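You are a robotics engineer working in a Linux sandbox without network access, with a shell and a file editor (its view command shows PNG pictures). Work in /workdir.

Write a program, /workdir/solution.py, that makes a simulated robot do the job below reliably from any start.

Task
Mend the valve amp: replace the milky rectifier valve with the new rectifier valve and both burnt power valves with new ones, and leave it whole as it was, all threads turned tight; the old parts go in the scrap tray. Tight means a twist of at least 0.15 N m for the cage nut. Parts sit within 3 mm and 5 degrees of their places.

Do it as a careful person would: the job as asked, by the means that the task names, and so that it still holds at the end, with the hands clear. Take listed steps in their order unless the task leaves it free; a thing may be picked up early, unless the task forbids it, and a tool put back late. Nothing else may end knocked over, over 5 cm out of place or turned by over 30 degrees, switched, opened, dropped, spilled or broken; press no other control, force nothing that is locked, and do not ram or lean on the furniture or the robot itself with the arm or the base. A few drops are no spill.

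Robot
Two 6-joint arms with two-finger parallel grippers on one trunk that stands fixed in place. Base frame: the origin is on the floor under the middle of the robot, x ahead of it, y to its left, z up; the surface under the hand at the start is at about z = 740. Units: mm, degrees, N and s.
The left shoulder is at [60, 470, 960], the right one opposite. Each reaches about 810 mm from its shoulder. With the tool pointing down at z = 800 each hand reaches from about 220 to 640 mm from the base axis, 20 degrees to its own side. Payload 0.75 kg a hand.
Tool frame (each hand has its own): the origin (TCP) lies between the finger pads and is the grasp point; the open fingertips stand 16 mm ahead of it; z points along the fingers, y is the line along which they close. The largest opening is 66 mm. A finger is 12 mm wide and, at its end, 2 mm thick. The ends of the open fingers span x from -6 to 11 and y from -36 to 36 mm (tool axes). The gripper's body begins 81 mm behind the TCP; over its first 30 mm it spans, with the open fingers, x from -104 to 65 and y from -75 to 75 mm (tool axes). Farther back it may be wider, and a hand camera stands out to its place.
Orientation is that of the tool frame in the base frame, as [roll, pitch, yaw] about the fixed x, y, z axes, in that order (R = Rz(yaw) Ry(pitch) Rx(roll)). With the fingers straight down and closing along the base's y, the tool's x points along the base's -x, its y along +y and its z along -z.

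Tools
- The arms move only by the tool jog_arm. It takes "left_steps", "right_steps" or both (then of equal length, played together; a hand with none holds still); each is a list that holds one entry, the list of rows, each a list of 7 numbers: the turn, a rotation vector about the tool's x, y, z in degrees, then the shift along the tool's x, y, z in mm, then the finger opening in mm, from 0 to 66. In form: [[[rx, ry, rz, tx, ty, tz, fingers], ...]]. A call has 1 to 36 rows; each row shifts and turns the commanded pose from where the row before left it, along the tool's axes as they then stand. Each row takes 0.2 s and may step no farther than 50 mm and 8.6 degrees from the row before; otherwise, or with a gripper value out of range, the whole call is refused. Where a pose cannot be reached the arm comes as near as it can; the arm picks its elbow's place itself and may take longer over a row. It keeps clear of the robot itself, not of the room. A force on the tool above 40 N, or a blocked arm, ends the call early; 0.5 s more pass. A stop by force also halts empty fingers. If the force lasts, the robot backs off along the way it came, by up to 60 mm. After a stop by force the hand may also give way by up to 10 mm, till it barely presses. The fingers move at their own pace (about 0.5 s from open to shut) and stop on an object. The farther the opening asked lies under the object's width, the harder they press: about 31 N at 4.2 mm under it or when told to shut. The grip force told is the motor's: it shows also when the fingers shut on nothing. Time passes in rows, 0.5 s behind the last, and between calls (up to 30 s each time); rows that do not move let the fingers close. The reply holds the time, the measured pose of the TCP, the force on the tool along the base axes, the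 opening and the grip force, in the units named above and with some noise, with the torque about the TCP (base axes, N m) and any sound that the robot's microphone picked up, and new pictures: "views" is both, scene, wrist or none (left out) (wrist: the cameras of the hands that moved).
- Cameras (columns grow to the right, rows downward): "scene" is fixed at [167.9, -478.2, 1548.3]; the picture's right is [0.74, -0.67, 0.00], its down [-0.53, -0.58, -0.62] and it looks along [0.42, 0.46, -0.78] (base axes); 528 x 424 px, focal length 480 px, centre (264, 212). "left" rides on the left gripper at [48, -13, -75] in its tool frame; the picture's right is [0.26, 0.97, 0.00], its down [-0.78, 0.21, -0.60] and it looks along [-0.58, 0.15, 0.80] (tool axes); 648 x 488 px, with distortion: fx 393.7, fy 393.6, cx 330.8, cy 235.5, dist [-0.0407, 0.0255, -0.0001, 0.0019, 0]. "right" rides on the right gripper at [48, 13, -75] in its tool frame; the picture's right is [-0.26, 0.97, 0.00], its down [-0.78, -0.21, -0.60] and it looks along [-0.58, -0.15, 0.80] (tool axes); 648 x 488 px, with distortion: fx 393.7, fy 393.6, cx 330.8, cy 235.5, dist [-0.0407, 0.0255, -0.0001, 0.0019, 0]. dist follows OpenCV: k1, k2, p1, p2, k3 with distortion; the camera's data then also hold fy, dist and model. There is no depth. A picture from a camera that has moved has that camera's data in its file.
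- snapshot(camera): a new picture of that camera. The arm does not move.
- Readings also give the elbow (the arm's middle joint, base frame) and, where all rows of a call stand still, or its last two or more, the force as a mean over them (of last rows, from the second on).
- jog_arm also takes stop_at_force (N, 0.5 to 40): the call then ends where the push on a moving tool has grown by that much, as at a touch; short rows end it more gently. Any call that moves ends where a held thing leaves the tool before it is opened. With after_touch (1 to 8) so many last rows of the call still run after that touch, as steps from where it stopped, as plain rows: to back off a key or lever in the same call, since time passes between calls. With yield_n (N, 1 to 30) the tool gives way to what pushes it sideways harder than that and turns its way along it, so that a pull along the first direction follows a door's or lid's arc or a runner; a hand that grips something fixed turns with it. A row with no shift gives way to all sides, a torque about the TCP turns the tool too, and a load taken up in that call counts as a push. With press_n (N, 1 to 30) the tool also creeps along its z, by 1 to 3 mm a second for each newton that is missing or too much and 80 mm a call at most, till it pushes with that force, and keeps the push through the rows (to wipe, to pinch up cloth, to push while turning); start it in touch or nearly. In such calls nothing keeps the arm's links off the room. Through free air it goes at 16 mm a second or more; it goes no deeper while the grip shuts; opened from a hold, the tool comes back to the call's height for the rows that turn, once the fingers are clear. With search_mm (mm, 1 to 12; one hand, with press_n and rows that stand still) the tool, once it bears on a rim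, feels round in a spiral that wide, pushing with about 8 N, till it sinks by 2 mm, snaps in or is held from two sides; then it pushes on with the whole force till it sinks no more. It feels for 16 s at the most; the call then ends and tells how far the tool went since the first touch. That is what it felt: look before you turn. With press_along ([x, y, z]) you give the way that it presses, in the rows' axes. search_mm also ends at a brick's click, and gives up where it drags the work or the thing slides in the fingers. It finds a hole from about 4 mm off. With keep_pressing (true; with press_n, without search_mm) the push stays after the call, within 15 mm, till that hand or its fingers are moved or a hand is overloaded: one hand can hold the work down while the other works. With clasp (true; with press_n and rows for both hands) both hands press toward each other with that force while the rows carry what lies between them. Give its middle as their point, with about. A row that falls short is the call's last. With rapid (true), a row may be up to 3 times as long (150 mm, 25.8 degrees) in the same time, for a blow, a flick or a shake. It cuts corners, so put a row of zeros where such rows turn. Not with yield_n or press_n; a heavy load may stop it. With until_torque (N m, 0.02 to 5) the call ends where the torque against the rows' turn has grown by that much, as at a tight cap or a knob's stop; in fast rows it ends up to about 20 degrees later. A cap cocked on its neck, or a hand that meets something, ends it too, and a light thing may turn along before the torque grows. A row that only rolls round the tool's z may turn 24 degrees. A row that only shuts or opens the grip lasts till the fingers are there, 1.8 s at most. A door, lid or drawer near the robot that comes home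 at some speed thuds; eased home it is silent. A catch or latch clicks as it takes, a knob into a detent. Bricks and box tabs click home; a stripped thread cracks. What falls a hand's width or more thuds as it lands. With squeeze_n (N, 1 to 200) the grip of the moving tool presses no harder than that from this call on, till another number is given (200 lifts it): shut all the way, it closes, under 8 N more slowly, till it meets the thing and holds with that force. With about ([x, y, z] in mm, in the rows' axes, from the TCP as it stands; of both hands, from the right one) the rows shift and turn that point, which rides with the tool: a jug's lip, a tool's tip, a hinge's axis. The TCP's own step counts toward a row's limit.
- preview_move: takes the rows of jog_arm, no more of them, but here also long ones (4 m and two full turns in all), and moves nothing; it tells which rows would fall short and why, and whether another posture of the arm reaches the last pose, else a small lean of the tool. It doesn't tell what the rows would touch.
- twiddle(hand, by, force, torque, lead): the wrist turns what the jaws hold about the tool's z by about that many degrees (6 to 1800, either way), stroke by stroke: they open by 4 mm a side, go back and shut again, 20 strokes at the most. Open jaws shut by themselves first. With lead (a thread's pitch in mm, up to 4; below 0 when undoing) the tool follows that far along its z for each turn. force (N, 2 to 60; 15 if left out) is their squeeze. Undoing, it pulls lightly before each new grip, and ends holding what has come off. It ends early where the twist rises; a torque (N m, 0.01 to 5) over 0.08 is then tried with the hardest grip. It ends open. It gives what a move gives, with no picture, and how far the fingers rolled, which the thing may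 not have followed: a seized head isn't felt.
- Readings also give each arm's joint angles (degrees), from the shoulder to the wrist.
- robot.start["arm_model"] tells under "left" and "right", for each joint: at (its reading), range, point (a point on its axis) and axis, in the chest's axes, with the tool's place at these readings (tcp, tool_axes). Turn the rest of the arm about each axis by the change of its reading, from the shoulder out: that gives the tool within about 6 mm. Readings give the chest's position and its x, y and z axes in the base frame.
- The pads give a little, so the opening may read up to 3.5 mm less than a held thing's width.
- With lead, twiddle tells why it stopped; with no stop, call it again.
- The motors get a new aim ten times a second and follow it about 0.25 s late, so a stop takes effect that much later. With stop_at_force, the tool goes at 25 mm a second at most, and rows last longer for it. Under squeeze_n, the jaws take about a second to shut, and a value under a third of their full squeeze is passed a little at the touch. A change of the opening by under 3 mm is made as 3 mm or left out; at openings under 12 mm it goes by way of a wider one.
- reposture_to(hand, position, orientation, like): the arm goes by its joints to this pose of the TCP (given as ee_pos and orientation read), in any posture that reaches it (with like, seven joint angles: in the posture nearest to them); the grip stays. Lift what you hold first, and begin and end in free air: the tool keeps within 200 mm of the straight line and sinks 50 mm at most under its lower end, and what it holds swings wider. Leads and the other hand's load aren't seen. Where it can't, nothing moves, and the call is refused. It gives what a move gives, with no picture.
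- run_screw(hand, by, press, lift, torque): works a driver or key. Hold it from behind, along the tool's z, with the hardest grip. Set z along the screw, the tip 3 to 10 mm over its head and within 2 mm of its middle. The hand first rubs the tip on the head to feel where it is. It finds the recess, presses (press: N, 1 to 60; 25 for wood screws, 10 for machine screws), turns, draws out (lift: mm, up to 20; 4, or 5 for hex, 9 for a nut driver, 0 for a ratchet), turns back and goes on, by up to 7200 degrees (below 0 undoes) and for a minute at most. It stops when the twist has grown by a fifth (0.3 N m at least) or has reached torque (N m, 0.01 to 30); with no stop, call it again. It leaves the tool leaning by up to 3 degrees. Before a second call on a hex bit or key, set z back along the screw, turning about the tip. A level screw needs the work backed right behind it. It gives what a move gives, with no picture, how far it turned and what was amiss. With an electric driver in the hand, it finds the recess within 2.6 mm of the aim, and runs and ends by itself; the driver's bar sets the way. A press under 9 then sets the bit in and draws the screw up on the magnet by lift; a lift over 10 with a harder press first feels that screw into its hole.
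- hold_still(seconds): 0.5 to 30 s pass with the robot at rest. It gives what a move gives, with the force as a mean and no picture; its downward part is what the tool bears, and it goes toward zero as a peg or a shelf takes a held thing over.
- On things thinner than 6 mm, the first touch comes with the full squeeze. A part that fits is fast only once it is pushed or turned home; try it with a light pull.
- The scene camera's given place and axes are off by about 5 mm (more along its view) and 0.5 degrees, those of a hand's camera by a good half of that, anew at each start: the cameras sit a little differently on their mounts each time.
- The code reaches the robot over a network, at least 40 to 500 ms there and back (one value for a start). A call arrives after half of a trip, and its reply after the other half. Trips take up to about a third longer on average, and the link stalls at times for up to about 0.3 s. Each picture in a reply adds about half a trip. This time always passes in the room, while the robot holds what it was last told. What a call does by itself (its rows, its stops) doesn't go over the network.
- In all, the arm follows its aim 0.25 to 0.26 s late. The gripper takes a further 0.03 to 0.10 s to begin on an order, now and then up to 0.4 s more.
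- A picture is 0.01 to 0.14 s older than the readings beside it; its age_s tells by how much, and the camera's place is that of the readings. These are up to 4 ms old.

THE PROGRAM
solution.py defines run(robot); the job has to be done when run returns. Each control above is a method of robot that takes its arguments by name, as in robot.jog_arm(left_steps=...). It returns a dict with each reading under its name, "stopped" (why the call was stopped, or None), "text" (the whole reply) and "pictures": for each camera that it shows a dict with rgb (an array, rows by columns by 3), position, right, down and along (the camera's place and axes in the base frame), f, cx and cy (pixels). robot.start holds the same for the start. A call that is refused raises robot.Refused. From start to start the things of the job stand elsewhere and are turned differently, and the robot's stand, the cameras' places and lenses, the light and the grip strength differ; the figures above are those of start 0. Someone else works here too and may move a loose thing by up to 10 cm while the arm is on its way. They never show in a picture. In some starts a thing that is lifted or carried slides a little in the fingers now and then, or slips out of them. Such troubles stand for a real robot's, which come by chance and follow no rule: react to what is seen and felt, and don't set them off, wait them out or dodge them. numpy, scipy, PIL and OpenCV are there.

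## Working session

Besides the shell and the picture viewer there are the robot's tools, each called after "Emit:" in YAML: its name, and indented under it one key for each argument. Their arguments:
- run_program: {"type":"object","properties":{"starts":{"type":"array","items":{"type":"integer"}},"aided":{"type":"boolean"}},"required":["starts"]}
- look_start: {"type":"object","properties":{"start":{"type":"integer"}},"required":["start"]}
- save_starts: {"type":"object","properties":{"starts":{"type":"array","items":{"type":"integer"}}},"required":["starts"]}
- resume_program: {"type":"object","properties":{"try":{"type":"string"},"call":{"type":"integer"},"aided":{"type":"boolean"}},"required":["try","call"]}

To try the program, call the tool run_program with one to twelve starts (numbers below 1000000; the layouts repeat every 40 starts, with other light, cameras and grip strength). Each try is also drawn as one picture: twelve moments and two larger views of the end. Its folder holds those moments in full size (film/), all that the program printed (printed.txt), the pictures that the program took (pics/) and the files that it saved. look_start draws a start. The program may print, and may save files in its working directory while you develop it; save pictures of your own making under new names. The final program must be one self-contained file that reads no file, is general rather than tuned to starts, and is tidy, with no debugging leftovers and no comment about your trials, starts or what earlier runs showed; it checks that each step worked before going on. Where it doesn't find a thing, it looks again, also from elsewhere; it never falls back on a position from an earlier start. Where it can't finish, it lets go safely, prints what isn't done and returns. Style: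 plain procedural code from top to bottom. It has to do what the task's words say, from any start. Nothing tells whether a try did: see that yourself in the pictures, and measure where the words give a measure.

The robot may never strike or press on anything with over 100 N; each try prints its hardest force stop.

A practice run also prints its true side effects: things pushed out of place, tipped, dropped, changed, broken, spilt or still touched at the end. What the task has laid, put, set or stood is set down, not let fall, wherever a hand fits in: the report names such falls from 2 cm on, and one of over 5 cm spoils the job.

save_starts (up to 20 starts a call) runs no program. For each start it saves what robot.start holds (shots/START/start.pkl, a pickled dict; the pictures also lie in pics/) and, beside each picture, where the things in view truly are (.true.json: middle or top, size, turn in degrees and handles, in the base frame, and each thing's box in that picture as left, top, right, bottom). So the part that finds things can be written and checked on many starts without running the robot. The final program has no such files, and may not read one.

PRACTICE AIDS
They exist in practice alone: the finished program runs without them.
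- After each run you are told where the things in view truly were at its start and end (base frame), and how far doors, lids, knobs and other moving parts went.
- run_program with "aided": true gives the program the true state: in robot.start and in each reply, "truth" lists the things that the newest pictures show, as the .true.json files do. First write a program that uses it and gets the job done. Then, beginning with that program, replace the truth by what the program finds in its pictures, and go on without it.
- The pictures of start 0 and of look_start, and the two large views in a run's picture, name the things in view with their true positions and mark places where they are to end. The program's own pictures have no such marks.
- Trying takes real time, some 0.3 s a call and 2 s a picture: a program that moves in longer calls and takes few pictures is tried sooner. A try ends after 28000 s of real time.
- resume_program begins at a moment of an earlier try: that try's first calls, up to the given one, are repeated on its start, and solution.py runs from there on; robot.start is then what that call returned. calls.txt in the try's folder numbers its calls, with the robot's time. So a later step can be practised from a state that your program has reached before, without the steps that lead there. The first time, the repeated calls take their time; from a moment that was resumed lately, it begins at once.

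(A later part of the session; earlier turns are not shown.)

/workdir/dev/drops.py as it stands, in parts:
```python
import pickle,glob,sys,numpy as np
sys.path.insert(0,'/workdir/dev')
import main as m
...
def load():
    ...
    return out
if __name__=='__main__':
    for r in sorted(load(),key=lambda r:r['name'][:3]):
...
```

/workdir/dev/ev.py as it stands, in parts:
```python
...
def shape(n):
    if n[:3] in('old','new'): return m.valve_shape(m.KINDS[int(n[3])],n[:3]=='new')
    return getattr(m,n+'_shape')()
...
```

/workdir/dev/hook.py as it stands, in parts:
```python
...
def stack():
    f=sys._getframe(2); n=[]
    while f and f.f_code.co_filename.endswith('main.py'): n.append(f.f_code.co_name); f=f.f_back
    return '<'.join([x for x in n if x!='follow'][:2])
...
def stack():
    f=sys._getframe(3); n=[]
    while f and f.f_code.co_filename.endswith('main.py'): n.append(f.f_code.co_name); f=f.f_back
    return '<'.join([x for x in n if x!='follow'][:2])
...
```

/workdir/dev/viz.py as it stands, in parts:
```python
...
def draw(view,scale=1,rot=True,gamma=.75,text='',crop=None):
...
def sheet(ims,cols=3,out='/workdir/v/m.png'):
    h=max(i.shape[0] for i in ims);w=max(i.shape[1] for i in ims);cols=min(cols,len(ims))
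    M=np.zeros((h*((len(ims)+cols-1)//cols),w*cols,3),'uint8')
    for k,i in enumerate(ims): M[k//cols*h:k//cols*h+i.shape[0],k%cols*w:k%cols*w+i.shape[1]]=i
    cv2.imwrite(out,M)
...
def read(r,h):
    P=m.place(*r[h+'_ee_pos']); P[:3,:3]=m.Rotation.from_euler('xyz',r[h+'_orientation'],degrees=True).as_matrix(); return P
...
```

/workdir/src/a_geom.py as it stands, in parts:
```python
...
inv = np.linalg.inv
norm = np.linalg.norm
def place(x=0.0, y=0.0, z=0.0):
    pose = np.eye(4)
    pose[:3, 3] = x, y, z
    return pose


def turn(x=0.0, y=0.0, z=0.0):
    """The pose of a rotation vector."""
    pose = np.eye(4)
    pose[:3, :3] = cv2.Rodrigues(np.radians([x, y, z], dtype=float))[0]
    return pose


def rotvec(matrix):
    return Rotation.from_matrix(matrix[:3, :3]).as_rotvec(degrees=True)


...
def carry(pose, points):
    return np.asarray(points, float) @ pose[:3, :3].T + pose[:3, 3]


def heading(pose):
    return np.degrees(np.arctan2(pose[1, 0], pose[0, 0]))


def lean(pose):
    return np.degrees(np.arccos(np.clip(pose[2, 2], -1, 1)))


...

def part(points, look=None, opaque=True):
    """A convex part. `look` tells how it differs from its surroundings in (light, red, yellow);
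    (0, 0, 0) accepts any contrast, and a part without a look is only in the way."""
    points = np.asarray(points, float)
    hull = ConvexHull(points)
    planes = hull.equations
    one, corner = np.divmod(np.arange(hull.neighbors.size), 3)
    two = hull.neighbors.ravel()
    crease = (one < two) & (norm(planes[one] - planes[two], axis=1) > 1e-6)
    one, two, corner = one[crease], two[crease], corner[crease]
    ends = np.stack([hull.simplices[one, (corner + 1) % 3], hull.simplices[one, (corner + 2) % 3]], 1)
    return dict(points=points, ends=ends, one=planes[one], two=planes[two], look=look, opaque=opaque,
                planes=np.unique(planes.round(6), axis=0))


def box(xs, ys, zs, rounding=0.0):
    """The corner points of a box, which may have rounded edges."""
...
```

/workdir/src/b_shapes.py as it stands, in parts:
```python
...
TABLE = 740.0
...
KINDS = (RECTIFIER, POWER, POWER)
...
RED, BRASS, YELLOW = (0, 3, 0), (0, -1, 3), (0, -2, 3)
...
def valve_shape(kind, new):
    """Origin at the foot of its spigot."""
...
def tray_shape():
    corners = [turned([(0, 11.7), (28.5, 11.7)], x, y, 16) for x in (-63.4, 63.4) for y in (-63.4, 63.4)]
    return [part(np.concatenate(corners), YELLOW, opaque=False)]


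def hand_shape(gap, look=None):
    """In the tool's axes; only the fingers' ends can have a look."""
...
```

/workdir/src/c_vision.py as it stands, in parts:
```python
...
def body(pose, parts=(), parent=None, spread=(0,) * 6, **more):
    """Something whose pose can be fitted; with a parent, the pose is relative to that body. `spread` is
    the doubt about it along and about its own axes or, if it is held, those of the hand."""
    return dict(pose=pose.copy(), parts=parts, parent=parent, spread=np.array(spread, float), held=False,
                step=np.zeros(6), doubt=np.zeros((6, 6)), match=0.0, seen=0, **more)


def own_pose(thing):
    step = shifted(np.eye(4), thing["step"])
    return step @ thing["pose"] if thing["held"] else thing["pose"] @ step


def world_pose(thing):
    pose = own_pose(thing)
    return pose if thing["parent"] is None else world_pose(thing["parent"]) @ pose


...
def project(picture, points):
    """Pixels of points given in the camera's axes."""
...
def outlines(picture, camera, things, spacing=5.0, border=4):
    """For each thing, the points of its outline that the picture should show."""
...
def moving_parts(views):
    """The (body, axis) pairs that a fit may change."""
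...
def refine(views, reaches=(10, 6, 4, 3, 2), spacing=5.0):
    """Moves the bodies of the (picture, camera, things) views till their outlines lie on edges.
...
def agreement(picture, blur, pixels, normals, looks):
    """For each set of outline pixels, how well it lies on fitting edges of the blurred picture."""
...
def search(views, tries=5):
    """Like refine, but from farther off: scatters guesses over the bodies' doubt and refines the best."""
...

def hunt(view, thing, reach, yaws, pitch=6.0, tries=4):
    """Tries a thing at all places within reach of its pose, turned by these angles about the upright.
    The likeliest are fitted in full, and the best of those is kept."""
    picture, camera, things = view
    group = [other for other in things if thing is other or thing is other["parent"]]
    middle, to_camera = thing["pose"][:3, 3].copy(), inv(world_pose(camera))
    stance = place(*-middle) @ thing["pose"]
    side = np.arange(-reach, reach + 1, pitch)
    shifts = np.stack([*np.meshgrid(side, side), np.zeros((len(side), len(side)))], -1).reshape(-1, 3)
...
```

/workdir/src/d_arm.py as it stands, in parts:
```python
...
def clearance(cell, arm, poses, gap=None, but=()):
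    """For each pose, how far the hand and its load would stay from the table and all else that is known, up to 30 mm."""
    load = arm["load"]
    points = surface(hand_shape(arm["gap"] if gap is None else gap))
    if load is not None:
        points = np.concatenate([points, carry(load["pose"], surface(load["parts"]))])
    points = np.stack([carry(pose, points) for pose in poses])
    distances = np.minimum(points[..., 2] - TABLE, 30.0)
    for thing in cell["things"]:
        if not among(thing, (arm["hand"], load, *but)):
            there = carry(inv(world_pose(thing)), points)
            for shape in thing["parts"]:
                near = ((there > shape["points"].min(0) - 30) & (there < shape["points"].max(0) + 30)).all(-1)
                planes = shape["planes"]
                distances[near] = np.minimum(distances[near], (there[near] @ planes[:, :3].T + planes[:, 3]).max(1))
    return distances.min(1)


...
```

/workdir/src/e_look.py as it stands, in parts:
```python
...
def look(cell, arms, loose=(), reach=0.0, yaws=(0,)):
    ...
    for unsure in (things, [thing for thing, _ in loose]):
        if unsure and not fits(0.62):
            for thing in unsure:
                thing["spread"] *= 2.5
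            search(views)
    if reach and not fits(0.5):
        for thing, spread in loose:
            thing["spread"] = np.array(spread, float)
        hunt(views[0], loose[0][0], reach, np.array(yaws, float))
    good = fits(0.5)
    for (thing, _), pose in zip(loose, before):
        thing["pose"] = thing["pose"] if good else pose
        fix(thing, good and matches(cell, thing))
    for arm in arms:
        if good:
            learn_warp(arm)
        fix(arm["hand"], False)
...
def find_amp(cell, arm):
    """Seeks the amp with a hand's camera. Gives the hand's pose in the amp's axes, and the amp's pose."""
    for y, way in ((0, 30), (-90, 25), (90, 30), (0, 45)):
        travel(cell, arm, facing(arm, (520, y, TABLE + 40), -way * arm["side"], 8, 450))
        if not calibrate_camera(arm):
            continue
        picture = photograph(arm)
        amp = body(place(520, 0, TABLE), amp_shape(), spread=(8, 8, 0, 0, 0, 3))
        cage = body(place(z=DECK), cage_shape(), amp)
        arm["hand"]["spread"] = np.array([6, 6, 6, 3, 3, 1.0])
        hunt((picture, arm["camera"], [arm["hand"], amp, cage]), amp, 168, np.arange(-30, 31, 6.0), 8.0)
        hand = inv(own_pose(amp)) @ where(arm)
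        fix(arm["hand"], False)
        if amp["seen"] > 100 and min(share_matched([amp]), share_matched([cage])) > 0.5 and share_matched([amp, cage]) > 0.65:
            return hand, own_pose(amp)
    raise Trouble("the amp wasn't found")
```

```bash
cd /workdir && python3 - <<'E'
import re
p='src/c_vision.py'; s=open(p).read()
i=s.index('def hunt(')
s=s[:i]+'''def floor_map(things):
    """The height of the table and of all that stands on it, for squares of 2 mm around the robot."""
    floor = np.full((1000, 1000), TABLE, np.float32)
    solids = [carry(world_pose(thing), shape["points"]) for thing in things for shape in thing["parts"] if shape["solid"]]
    for points in sorted(solids, key=lambda points: points[:, 2].max()):
        cv2.fillConvexPoly(floor, cv2.convexHull(np.int32(points[:, :2] / 2 + 500)), points[:, 2].max())
    return floor


def resting(floor, thing, stance, spots):
    """Where a thing in this stance comes to rest when it is lowered onto the floor at these spots."""
    ends = np.concatenate([shape["points"][shape["ends"]] for shape in thing["parts"]])
    points = carry(stance, np.concatenate([ends[:, 0] + share * (ends[:, 1] - ends[:, 0]) for share in (0, 0.33, 0.67)]))
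    points = points[np.argsort(points[:, 2])]
    points = points[np.unique(np.rint(points[:, :2] / 8), axis=0, return_index=True)[1]]
    x, y = np.int32((spots[:, None, :2] + points[:, :2]) / 2 + 500).clip(0, 999).T
    return np.column_stack([spots[:, :2], (floor[y, x].T - points[:, 2]).max(1)])


def hunt(views, thing, stances, reach, pitch=6.0, floor=None, tries=4):
    """Tries a thing in these stances at all places within reach of its pose, at its height or else on a floor.
    The likeliest are fitted in full, and the best of those is kept."""
    middle, side = thing["pose"][:3, 3].copy(), np.arange(-reach, reach + 1, pitch)
    spots = middle + np.stack([*np.meshgrid(side, side), np.zeros((len(side), len(side)))], -1).reshape(-1, 3)
    places = np.array([spots if floor is None else resting(floor, thing, stance, spots) for stance in stances])
    merits = np.zeros(places.shape[:2])
    for picture, camera, things in views:
        group = [other for other in things if thing is other or thing is other["parent"]]
        to_camera = inv(world_pose(camera))
        blur = float(np.clip(round(0.7 * pitch * picture["f"] / norm(carry(to_camera, middle))), 2, 8))
        whole = dict(picture, cx=picture["cx"] + 1000, cy=picture["cy"] + 1000, rgb=np.empty((2500, 2500, 0)))
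        for row, stance, shifts in zip(merits, stances, places - middle):
            thing["pose"], thing["step"] = place(*middle) @ stance, np.zeros(6)
            for rim in outlines(whole, camera, group, 2.0 + 2 * blur):
                points = carry(world_pose(rim["thing"]), rim["points"]) + shifts[:, None]
                row += agreement(picture, blur, project(picture, carry(to_camera, points).astype(np.float32)),
                                 rim["normals"].astype(np.float32), rim["looks"])
    free, results = moving_parts(views), []
    for _ in range(tries):
        k, n = np.unravel_index(merits.argmax(), merits.shape)
        alike = [norm(rotvec(inv(stances[k]) @ stance)) < 20 for stance in stances]
        merits[np.ix_(alike, norm(spots - spots[n], axis=1) < 4 * pitch)] = 0
        thing["pose"] = place(*places[k, n]) @ stances[k]
        for other, axis in free:
            other["step"][axis] = 0
        results.append((search(views, 3), thing["pose"], [other["step"][axis] for other, axis in free]))
    _, thing["pose"], steps = max(results, key=lambda result: result[0])
    for (other, axis), amount in zip(free, steps):
        other["step"][axis] = amount
    return refine(views, (3, 2))
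'''
open(p,'w').write(s)
p='src/a_geom.py'; s=open(p).read()
s=s.replace("def part(points, look=None, opaque=True):","def part(points, look=None, opaque=True, solid=True):")
s=s.replace("""look=look, opaque=opaque,
                planes=""","""look=look, opaque=opaque,
                solid=solid, planes=""")
open(p,'w').write(s)
p='src/b_shapes.py'; s=open(p).read()
s=s.replace("""    return [part(np.concatenate(corners), YELLOW, opaque=False)]
""","""    walls = [part(carry(turn(z=yaw), box((71, 75), (-75, 75), (0, 28.5))), opaque=False) for yaw in (0, 90, 180, 270)]
    return [part(np.concatenate(corners), YELLOW, opaque=False, solid=False), part(box((-72, 72), (-72, 72), (0, 4))), *walls]
""")
open(p,'w').write(s)
p='src/e_look.py'; s=open(p).read()
s=s.replace("hunt(views[0], loose[0][0], reach, np.array(yaws, float))","hunt(views[:1], loose[0][0], [turn(z=heading(before[0]) + yaw) for yaw in yaws], reach)")
s=s.replace("hunt((picture, arm[\"camera\"], [arm[\"hand\"], amp, cage]), amp, 168, np.arange(-30, 31, 6.0), 8.0)","hunt([(picture, arm[\"camera\"], [arm[\"hand\"], amp, cage])], amp, [turn(z=yaw) for yaw in range(-30, 31, 6)], 168, 8.0)")
open(p,'w').write(s)
p='src/d_arm.py'; s=open(p).read()
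s=s.replace("""            for shape in thing["parts"]:
                near =""","""            for shape in filter(lambda shape: shape["solid"], thing["parts"]):
                near =""")
open(p,'w').write(s)
E
./build.sh
cat > dev/seektest.py <<'E'
import sys,time,pickle; sys.path.insert(0,'/workdir/dev')
import drops, viz, main as m; from main import *
def shape_of(n):
    if n[:3] in('old','new'): return valve_shape(KINDS[int(n[3])],n[:3]=='new')
    return getattr(m,n+'_shape')()
def mid(n): return (0,0,KINDS[int(n[3])]['height']/2) if n[:3] in('old','new') else (0,0,9 if n=='nut' else 60)
def stances_of(n):
    if n=='nut': return [np.eye(4),turn(y=180)]+[turn(z=a)@turn(y=90) for a in range(0,360,30)]
    if n=='cage': return [turn(z=a) for a in range(-90,90,8)]+[turn(z=a)@turn(y=90) for a in range(0,360,8)]
    return [np.eye(4)]+[turn(z=a)@turn(y=t) for t in (93,115,70) for a in range(0,360,12 if t==93 else 20)]
def scene(r):
    return [body(p,[dict(s,look=None) for s in shape_of(k)]) for k,p in r['things'].items() if k not in('left','right','?')]
def test(r):
    n=r['name']; known=scene(r)
    thing=body(place(*r['at'][:2,3],TABLE+40),shape_of(n),spread=(4,4,4,6,6,6*(n=='cage')))
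    views=[(v['picture'],body(v['camera']),[thing,body(v['hand'],hand_shape(v['gap']))]+known) for v in r['views']][:3]
    t=time.time(); hunt(views,thing,stances_of(n),240,8. if n=='cage' else 6.,floor_map(known),8)
    P=inv(r['W'])@own_pose(thing); e=carry(P,mid(n))-r['t']['centre']
    print(r['file'],n,len(views),'err',e,'tilt',round(lean(P)),r['t']['tilt'],f"{thing['match']:.2f}/{thing['seen']} {time.time()-t:.0f}s",'' if norm(e)<6 and abs(lean(P)-r['t']['tilt'])<12 else 'BAD',flush=True)
    return views,thing
if __name__=='__main__':
    D=drops.load(); out={}
    for r in D[int(sys.argv[1])::int(sys.argv[2])]:
        if len(sys.argv)>3 and not any(w in r['file']+r['name'] for w in sys.argv[3:]): continue
        views,thing=test(r); key=r['file'].replace('/','_')[:-4]
        pickle.dump(own_pose(thing),open(f'/tmp/fit_{key}.pkl','wb'))
        viz.sheet([viz.draw(v,text=key) for v in views],3,f'/tmp/fit_{key}.png')
E
(OMP_NUM_THREADS=1 OPENBLAS_NUM_THREADS=1 python3 dev/seektest.py 0 2 > /tmp/s0.txt 2>&1 & OMP_NUM_THREADS=1 OPENBLAS_NUM_THREADS=1 timeout 560 python3 dev/seektest.py 1 2 > /tmp/s1.txt 2>&1; wait); cat /tmp/s0.txt /tmp/s1.txt | sort -k2
```

```text
036_start13/drop_8.pkl cage 2 err [ 0.29 -0.29  0.36] tilt 3 3 0.89/349 6s 
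036_start16/drop_8.pkl cage 2 err [ 243.6  -102.87  127.31] tilt 1 90 0.33/245 6s BAD
036_start15/drop_8.pkl cage 3 err [ 0.   -1.39 -0.46] tilt 0 0 0.94/492 9s 
036_start17/drop_8.pkl cage 3 err [ 0.38 -2.05 -0.44] tilt 0 0 0.96/515 10s 
036_start14/drop_8.pkl cage 3 err [ 0.42 -1.68 -0.45] tilt 0 0 0.97/513 9s 
036_start3/drop_8.pkl cage 3 err [ 1.05 -3.24 -0.68] tilt 0 0 0.89/508 9s 
036_start2/drop_8.pkl cage 3 err [-0.46 -1.    0.53] tilt 0 0 0.89/506 9s 
036_start14/drop_5.pkl new0 1 err [-50.29  23.31  27.79] tilt 114 92 0.28/79 3s BAD
036_start15/drop_5.pkl new0 2 err [ 61.76  96.32 118.15] tilt 70 93 0.28/135 6s BAD
036_start16/drop_5.pkl new0 2 err [-3.87 -1.69  9.15] tilt 1 0 0.45/132 6s BAD
036_start4/drop_5.pkl new0 3 err [ 1.1  -0.57  3.65] tilt 3 0 0.65/189 9s 
036_start17/drop_5.pkl new0 3 err [ 1.74 -0.65  1.01] tilt 0 0 0.75/173 9s 
036_start16/drop_6.pkl new1 2 err [-43.72 260.8   49.17] tilt 69 92 0.31/119 6s BAD
036_start14/drop_6.pkl new1 3 err [ 14.75 141.76  82.33] tilt 2 94 0.31/172 8s BAD
036_start4/drop_6.pkl new1 3 err [ 2.51 -1.86  1.14] tilt 1 0 0.81/133 8s 
036_start15/drop_6.pkl new1 3 err [ 3.09 -0.53  2.44] tilt 5 0 0.50/166 8s 
036_start2/drop_6.pkl new1 3 err [-0.24  5.26  1.04] tilt 91 94 0.34/152 9s 
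036_start3/drop_6.pkl new1 3 err [-0.54 -0.21  9.61] tilt 71 94 0.33/164 8s BAD
036_start16/drop_7.pkl new2 2 err [-20.97 -27.23   8.63] tilt 67 97 0.31/124 6s BAD
036_start17/drop_7.pkl new2 2 err [-25.98  98.76  93.55] tilt 70 94 0.23/124 6s BAD
036_start2/drop_7.pkl new2 3 err [  1.16 -13.81   7.41] tilt 71 93 0.31/169 9s BAD
036_start13/drop_7.pkl new2 3 err [ 1.47 32.63 12.61] tilt 69 115 0.38/182 8s BAD
036_start3/drop_7.pkl new2 3 err [ 3.46 -1.29  6.27] tilt 4 0 0.41/165 91s BAD
036_start14/drop_7.pkl new2 3 err [-28.49   7.64   7.28] tilt 71 93 0.35/173 9s BAD
036_start2/drop_0.pkl nut 3 err [ 0.48 -0.02  0.36] tilt 1 0 0.82/60 1s 
036_start4/drop_0.pkl nut 3 err [ 0.93 -1.77  0.15] tilt 1 0 0.82/60 1s 
036_start14/drop_0.pkl nut 3 err [ 1.34 -1.69  0.09] tilt 1 0 0.83/60 1s 
036_start16/drop_0.pkl nut 3 err [ 1.9  -0.05  3.19] tilt 3 180 0.45/40 1s BAD
036_start15/drop_0.pkl nut 3 err [ 2.14 -2.99 -2.11] tilt 0 90 0.76/17 1s BAD
036_start3/drop_0.pkl nut 3 err [ 3.17 -0.65 -0.25] tilt 1 0 0.77/66 1s 
036_start13/drop_0.pkl nut 3 err [-2.14  2.2   3.01] tilt 90 180 0.40/37 1s BAD
036_start17/drop_0.pkl nut 3 err [2.06 0.34 3.36] tilt 2 180 0.39/41 1s BAD
036_start15/drop_2.pkl old0 2 err [ 1.03 -0.01 -0.15] tilt 91 92 0.95/81 5s 
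036_start13/drop_2.pkl old0 2 err [ 1.38 -1.47  0.11] tilt 92 92 0.46/95 5s 
036_start17/drop_2.pkl old0 2 err [ 2.16  5.05 10.59] tilt 70 92 0.59/109 5s BAD
036_start4/drop_2.pkl old0 2 err [-0.07 -0.73  0.97] tilt 1 0 0.92/110 5s 
036_start14/drop_2.pkl old0 2 err [0.01 0.15 0.15] tilt 91 92 0.90/89 5s 
036_start2/drop_2.pkl old0 2 err [27.11  3.76 -1.57] tilt 93 93 0.63/84 5s BAD
036_start16/drop_2.pkl old0 3 err [-1.39  2.21  3.46] tilt 93 93 0.87/151 7s 
036_start3/drop_2.pkl old0 3 err [-3.13  1.31  2.83] tilt 91 93 0.71/155 8s 
036_start3/drop_3.pkl old1 1 err [  31.91 -140.75   42.64] tilt 94 92 0.44/29 2s BAD
036_start4/drop_3.pkl old1 1 err [ 17.23 -83.63  40.35] tilt 116 93 0.52/33 2s BAD
036_start15/drop_3.pkl old1 2 err [-0.59  0.83  0.41] tilt 94 93 0.69/75 4s 
036_start16/drop_3.pkl old1 2 err [-4.18 16.34  7.56] tilt 72 94 0.41/69 4s BAD
036_start3/drop_4.pkl old2 1 err [  46.15 -137.41   46.14] tilt 92 94 0.47/15 2s BAD
036_start14/drop_4.pkl old2 1 err [-23.19  18.39  11.71] tilt 93 92 0.34/41 2s BAD
036_start2/drop_4.pkl old2 1 err [-5.48 17.09 24.47] tilt 115 93 0.48/38 2s BAD
036_start17/drop_4.pkl old2 2 err [ -5.08 197.25 -50.06] tilt 92 93 0.72/72 4s BAD
036_start15/drop_4.pkl old2 2 err [-12.85  54.53   3.04] tilt 91 92 0.29/78 4s BAD
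036_start16/drop_4.pkl old2 2 err [-13.45  -2.32  41.24] tilt 97 94 0.47/78 4s BAD
036_start13/drop_4.pkl old2 2 err [-75.4   98.72   4.1 ] tilt 92 93 0.71/80 4s BADbash:  6250 Killed                     OMP_NUM_THREADS=1 OPENBLAS_NUM_THREADS=1 timeout 560 python3 dev/seektest.py 1 2 > /tmp/s1.txt 2>&1
```

```bash
cd /workdir && cat > /tmp/crop.py <<'E'
import sys; sys.path.insert(0,'/workdir/dev')
import drops,viz,cv2; from main import *
ims=[]
for r in drops.load():
    if any(w in r['file']+r['name'] for w in sys.argv[1:]):
        for v in r['views'][:3]:
            c=project(v['picture'],carry(inv(v['camera'])@r['W'],r['t']['centre']))
            im=((v['picture']['rgb'][...,::-1]/255.)**.8*255).astype('uint8'); w=int(sys.argv[-1])
            im=cv2.warpAffine(im,np.float32([[1,0,w/2-c[0]],[0,1,w/2-c[1]]]),(w,w))[::-1,::-1]
            im=cv2.resize(im,(220,220),interpolation=cv2.INTER_CUBIC); cv2.putText(im,r['file'][9:-4]+r['name'],(2,12),0,.45,(0,255,255)); ims.append(im)
viz.sheet(ims,8)
E
python3 /tmp/crop.py new 150
```

```text
(no output)
```

View /workdir/v/m.png

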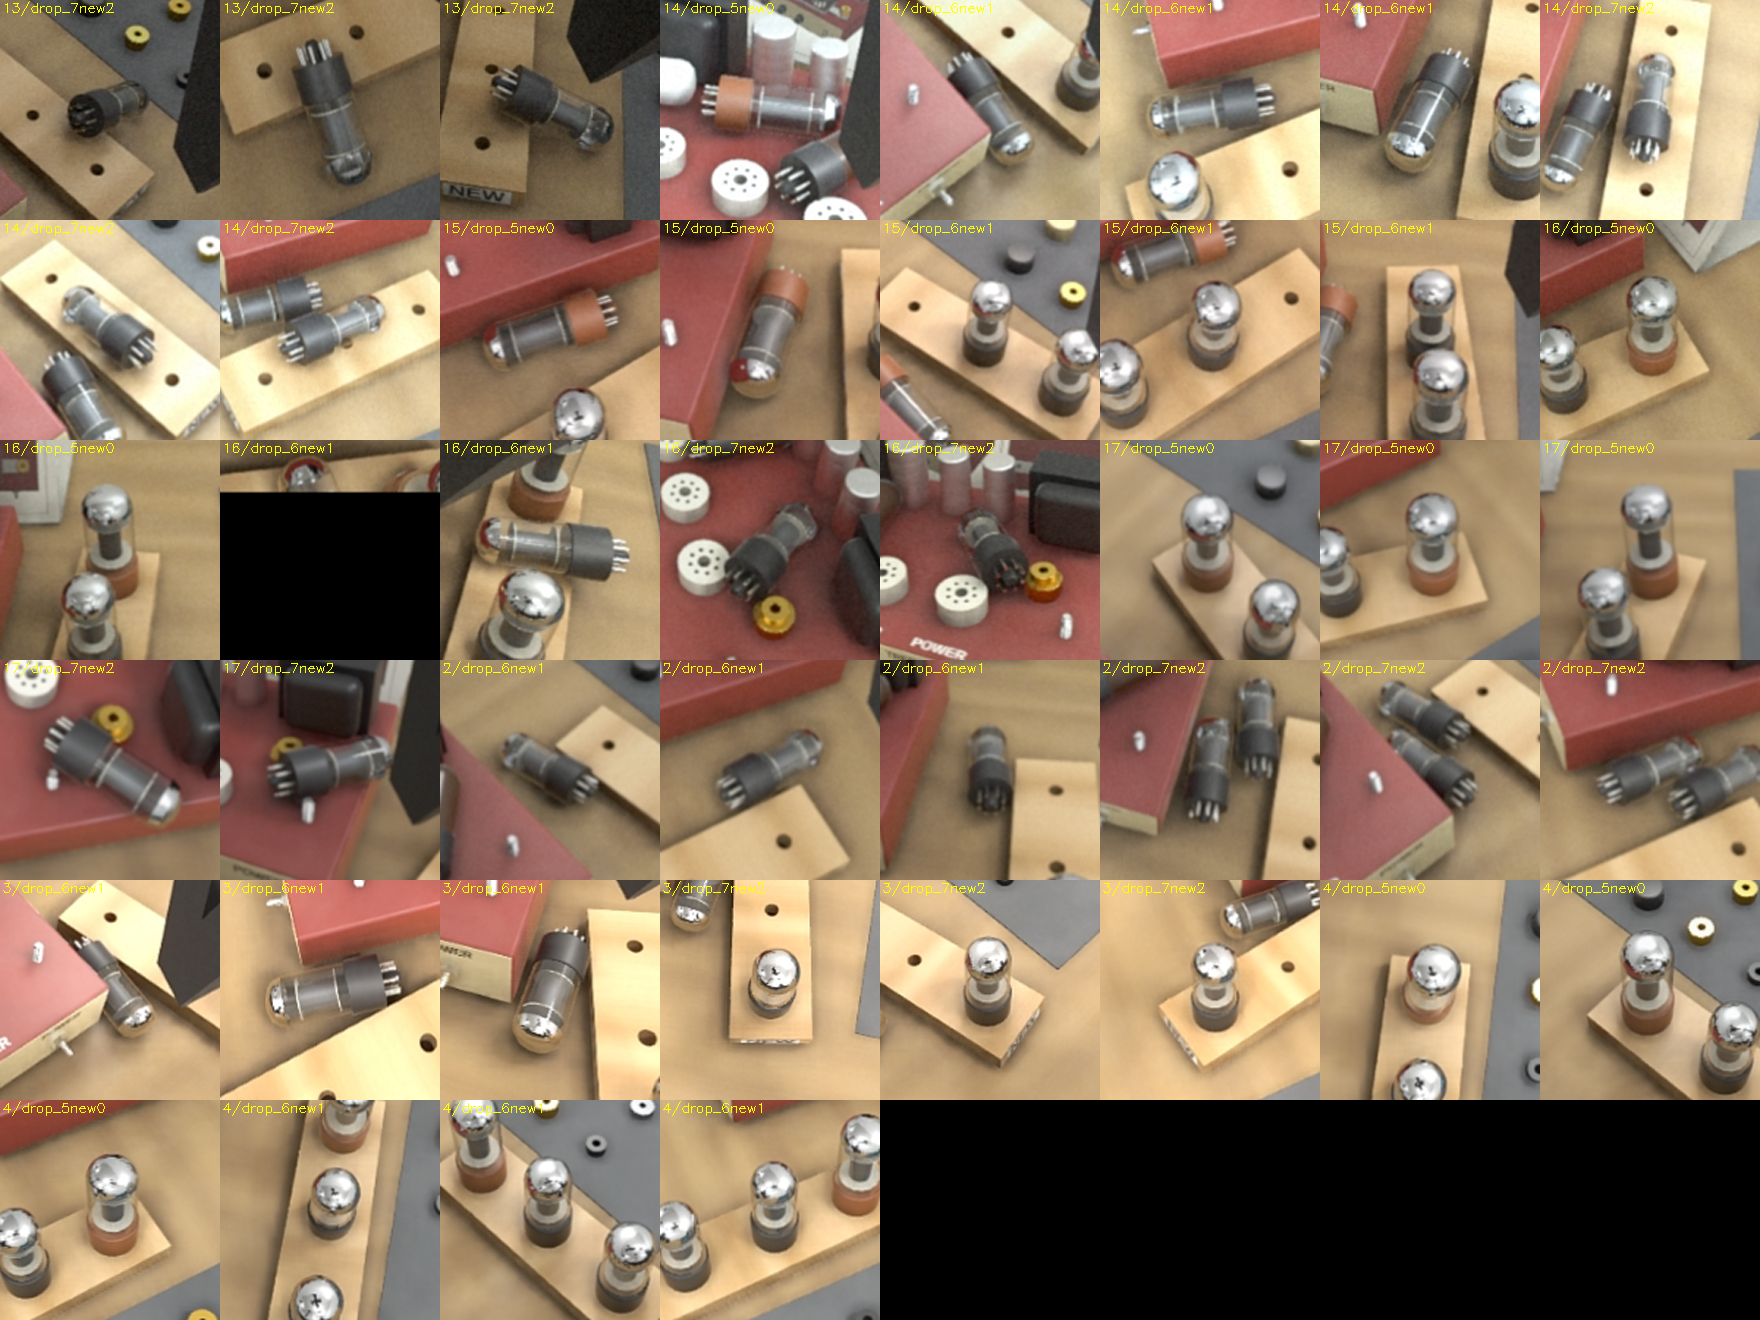

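```bash
cd /workdir && sed -i 's/(220,220)/(Z,Z)/; s/^ims=\[\]/ims=[]; import os; Z=int(os.environ.get("Z",220))/; s/viz.sheet(ims,8)/viz.sheet(ims,1760\/\/Z)/' /tmp/crop.py && Z=440 python3 /tmp/crop.py start3/drop_6 start15/drop_5 start14/drop_6 start17/drop_5 120
```

```text
(no output)
```

View /workdir/v/m.png

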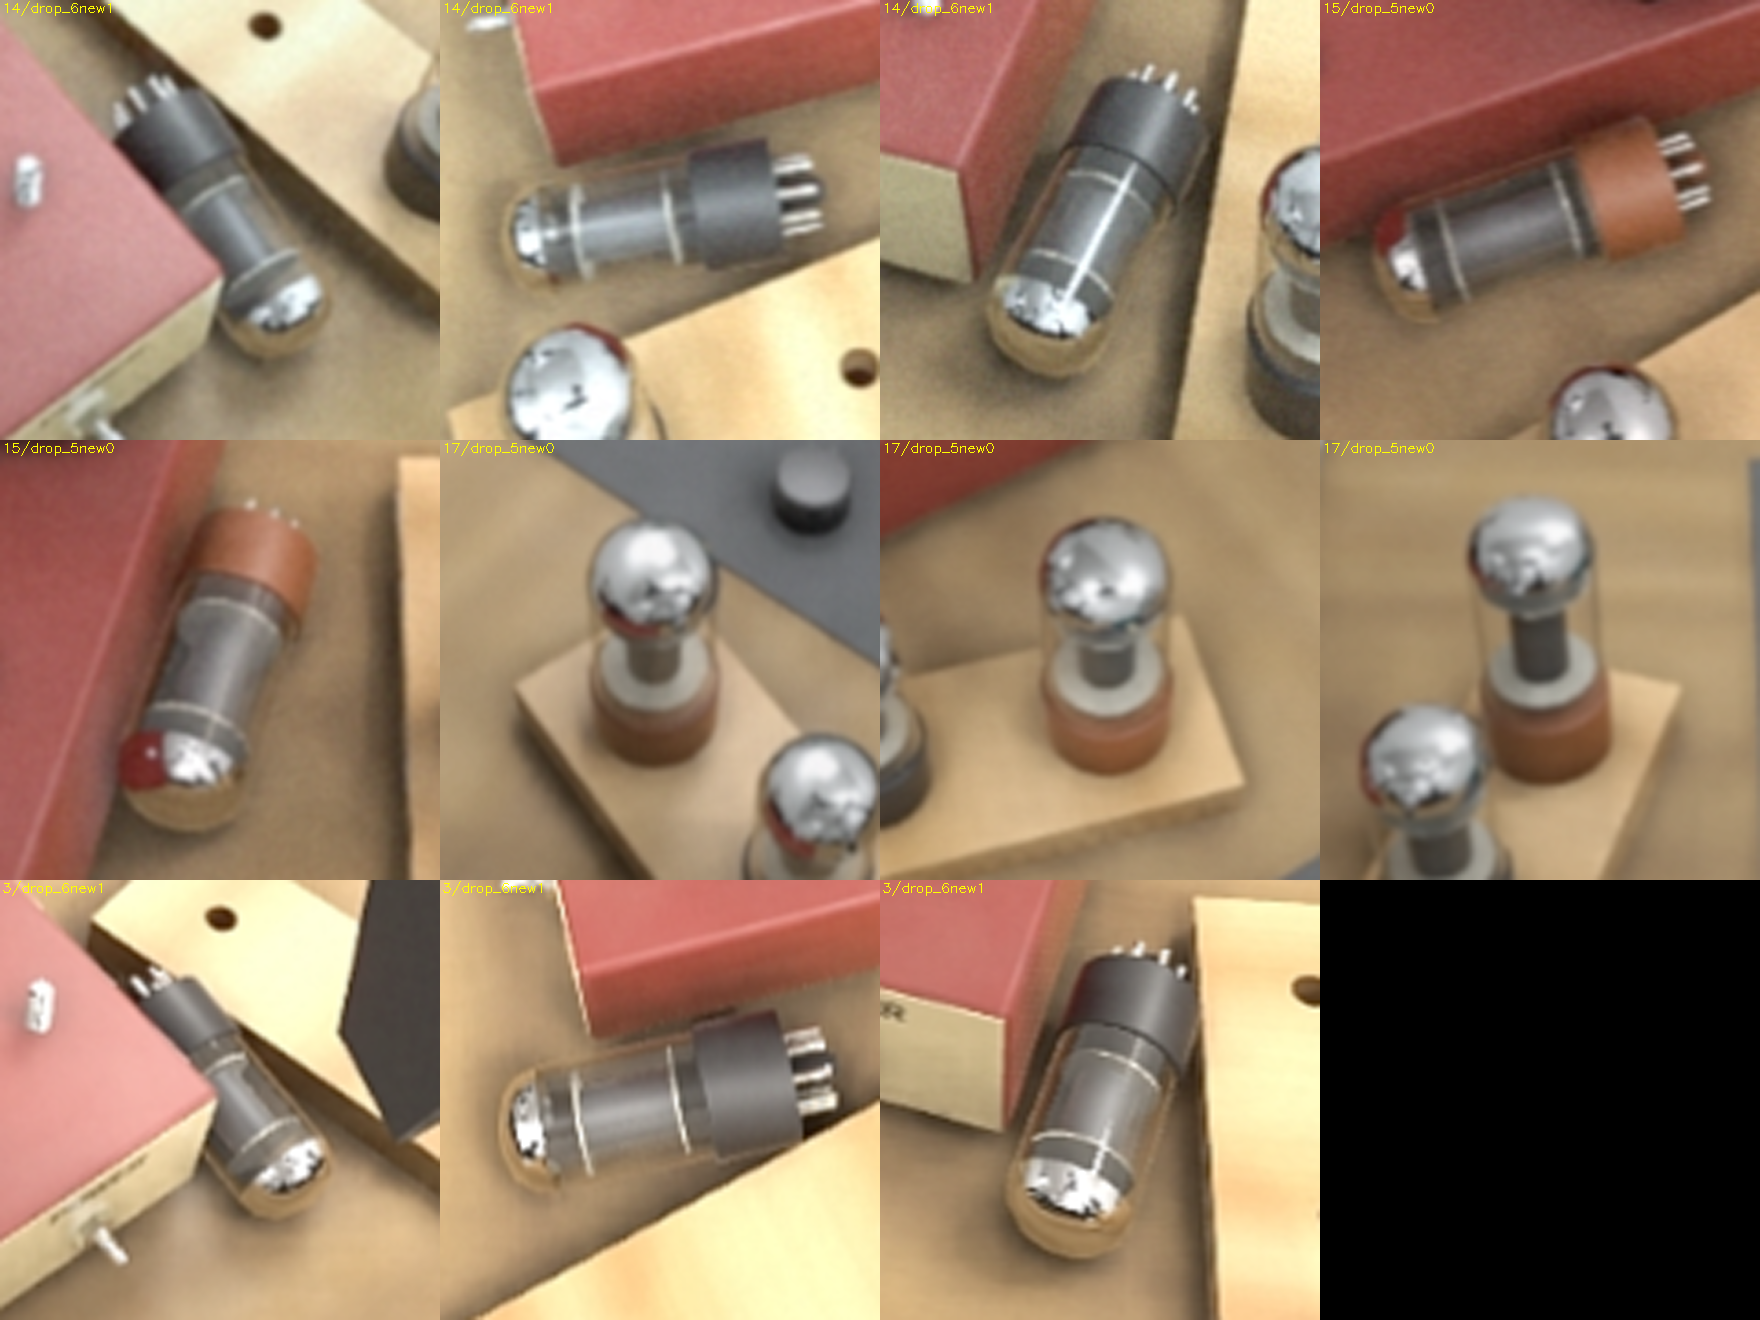

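```bash
cd /workdir && Z=250 python3 /tmp/crop.py old 150 && cp v/m.png v/m1.png && Z=220 python3 /tmp/crop.py nut 70
```

```text
(no output)
```

View /workdir/v/m1.png

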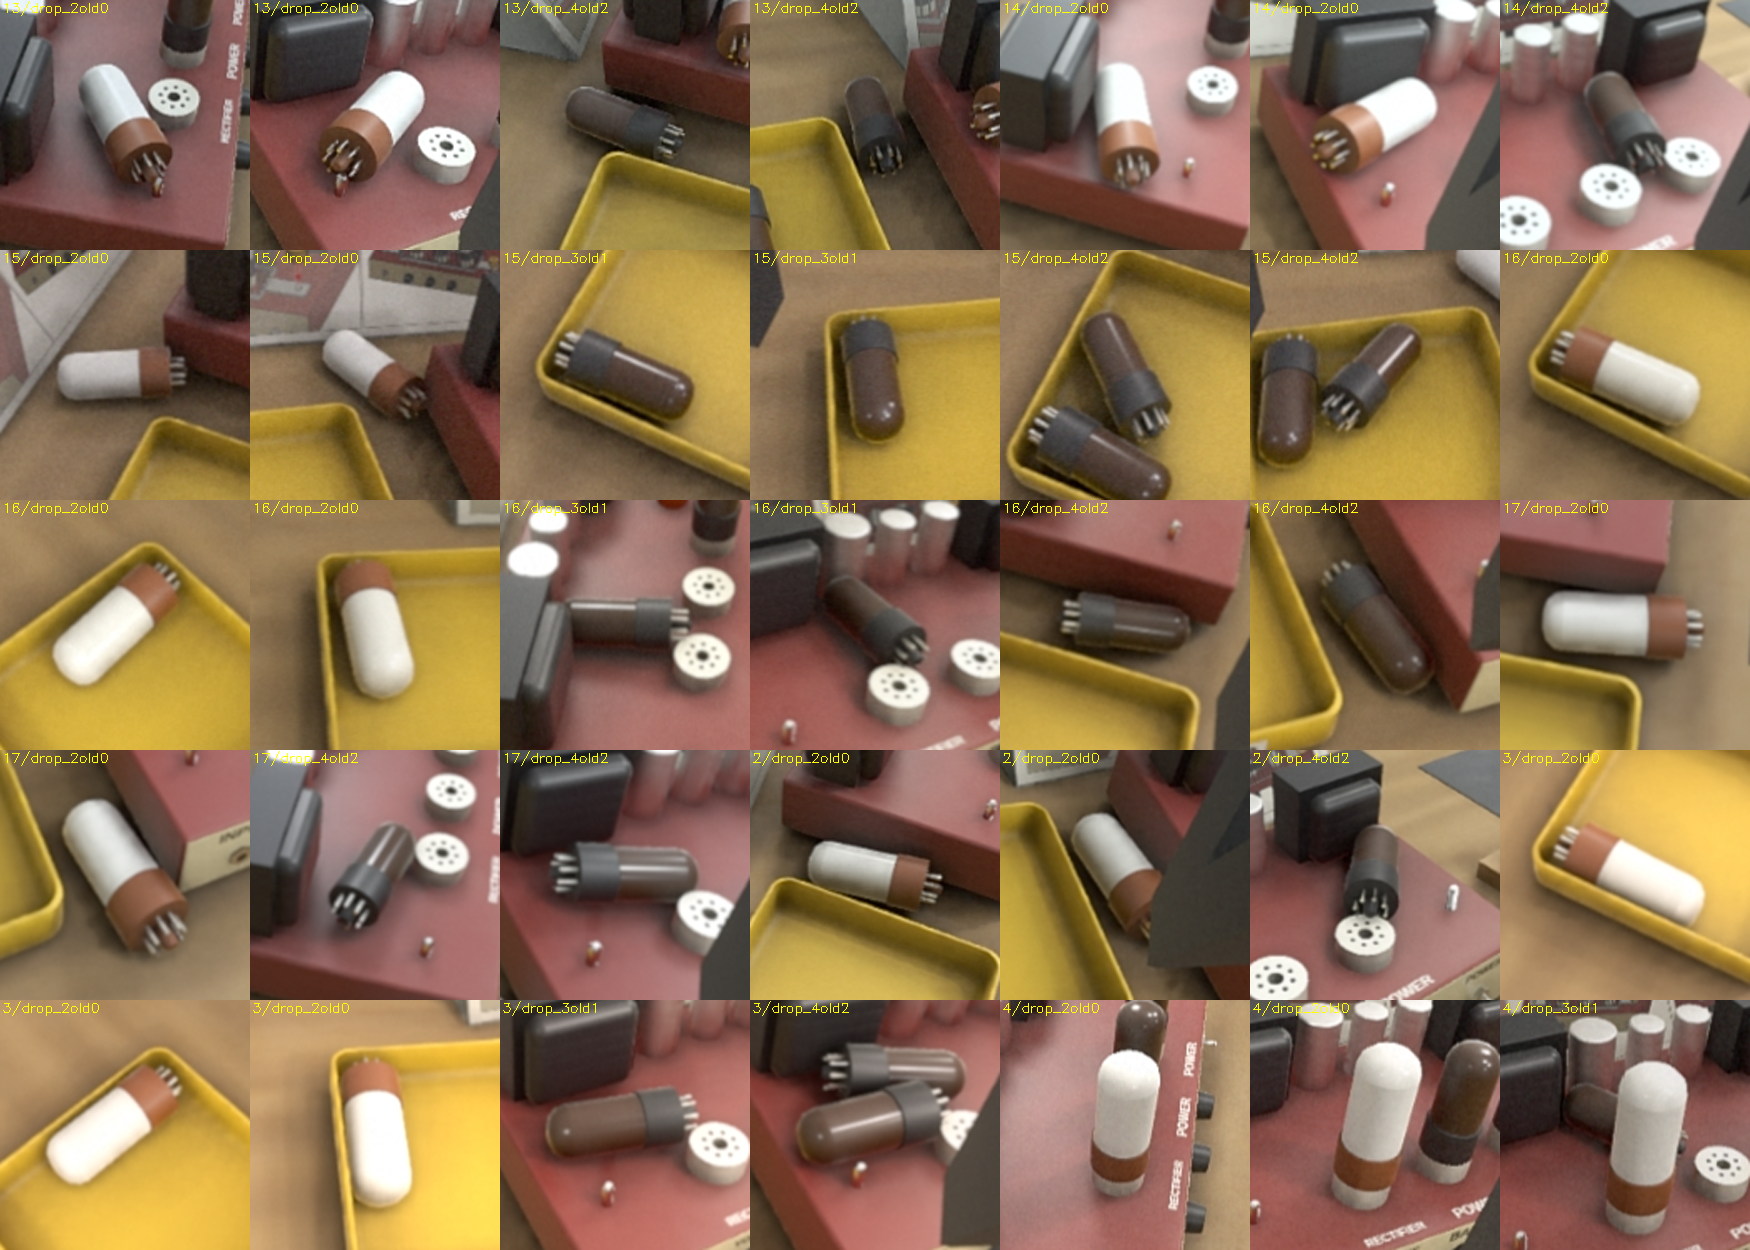

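View /workdir/v/m.png

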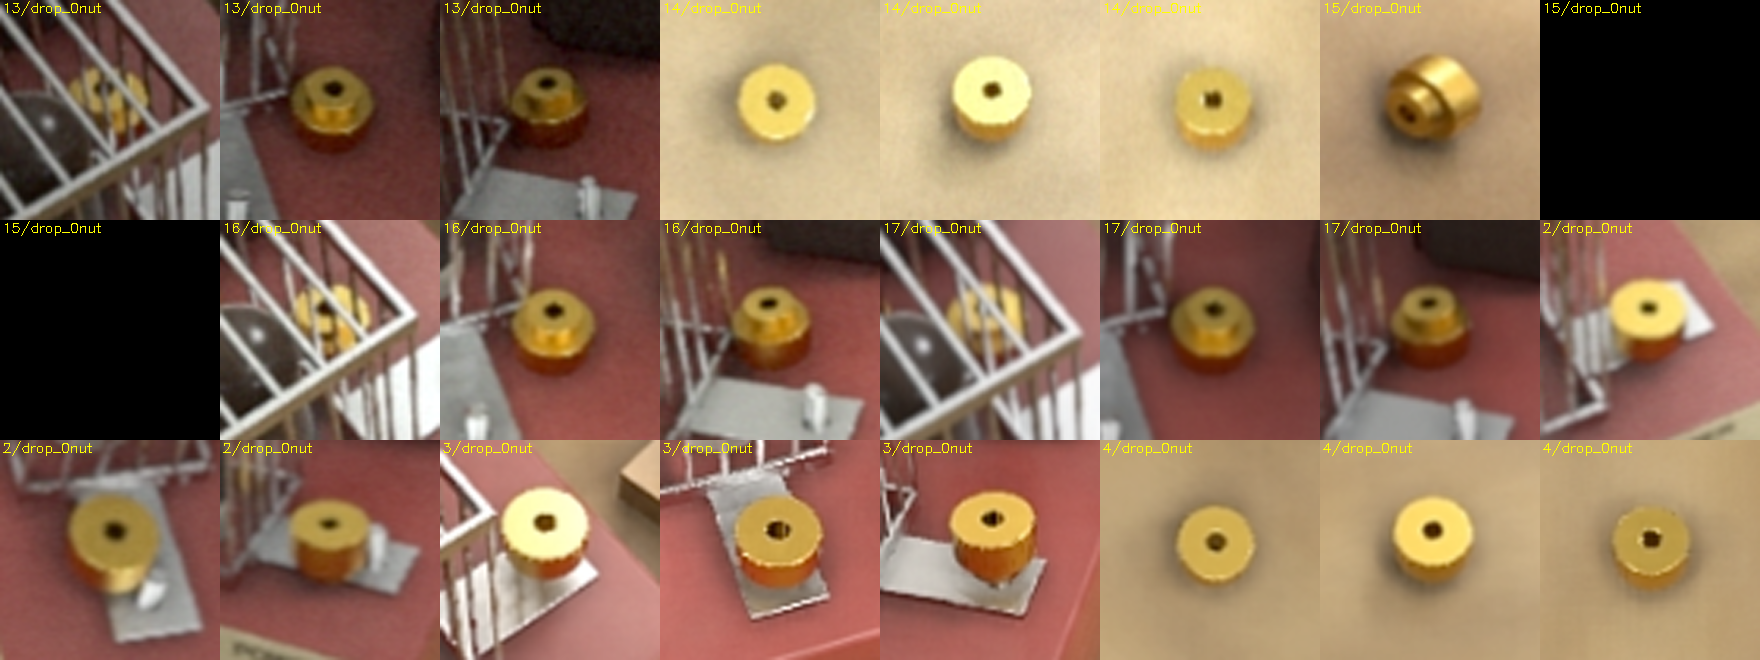

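```bash
cd /workdir && cat > /tmp/a.py <<'E'
import sys; sys.path.insert(0,'/workdir/dev')
import drops,pickle,os; from main import *
D=drops.load(); print(D[1]['t']); print(D[0]['t'])
for r in D:
    f='/tmp/fit_'+r['file'].replace('/','_')[:-4]+'.pkl'
    if os.path.exists(f) and r['name'][:3]=='old':
        P=inv(r['W'])@pickle.load(open(f,'rb'))
        if norm(carry(P,(0,0,43))-r['t']['centre'])<7: print(r['file'],r['t']['yaw'],round(np.degrees(np.arctan2(P[1,2],P[0,2]))))
E
python3 /tmp/a.py
```

```text
{'name': 'milky rectifier valve', 'centre': [528.0, 39.0, 811.0], 'size': [35.0, 35.0, 90.0], 'yaw': 35.0, 'tilt': 92, 'foot_top_z': [785.0, 836.0]}
{'name': 'cage nut', 'centre': [538.0, -148.0, 803.0], 'size': [24.0, 24.0, 18.0], 'yaw': -131.0, 'tilt': 180, 'foot_top_z': [794.0, 812.0]}
036_start13/drop_2.pkl 35.0 121
036_start14/drop_2.pkl -159.0 -68
036_start15/drop_2.pkl -65.0 27
036_start15/drop_3.pkl 95.0 -176
036_start16/drop_2.pkl -71.0 -175
036_start3/drop_2.pkl -77.0 177
036_start4/drop_2.pkl -103.0 -38
```

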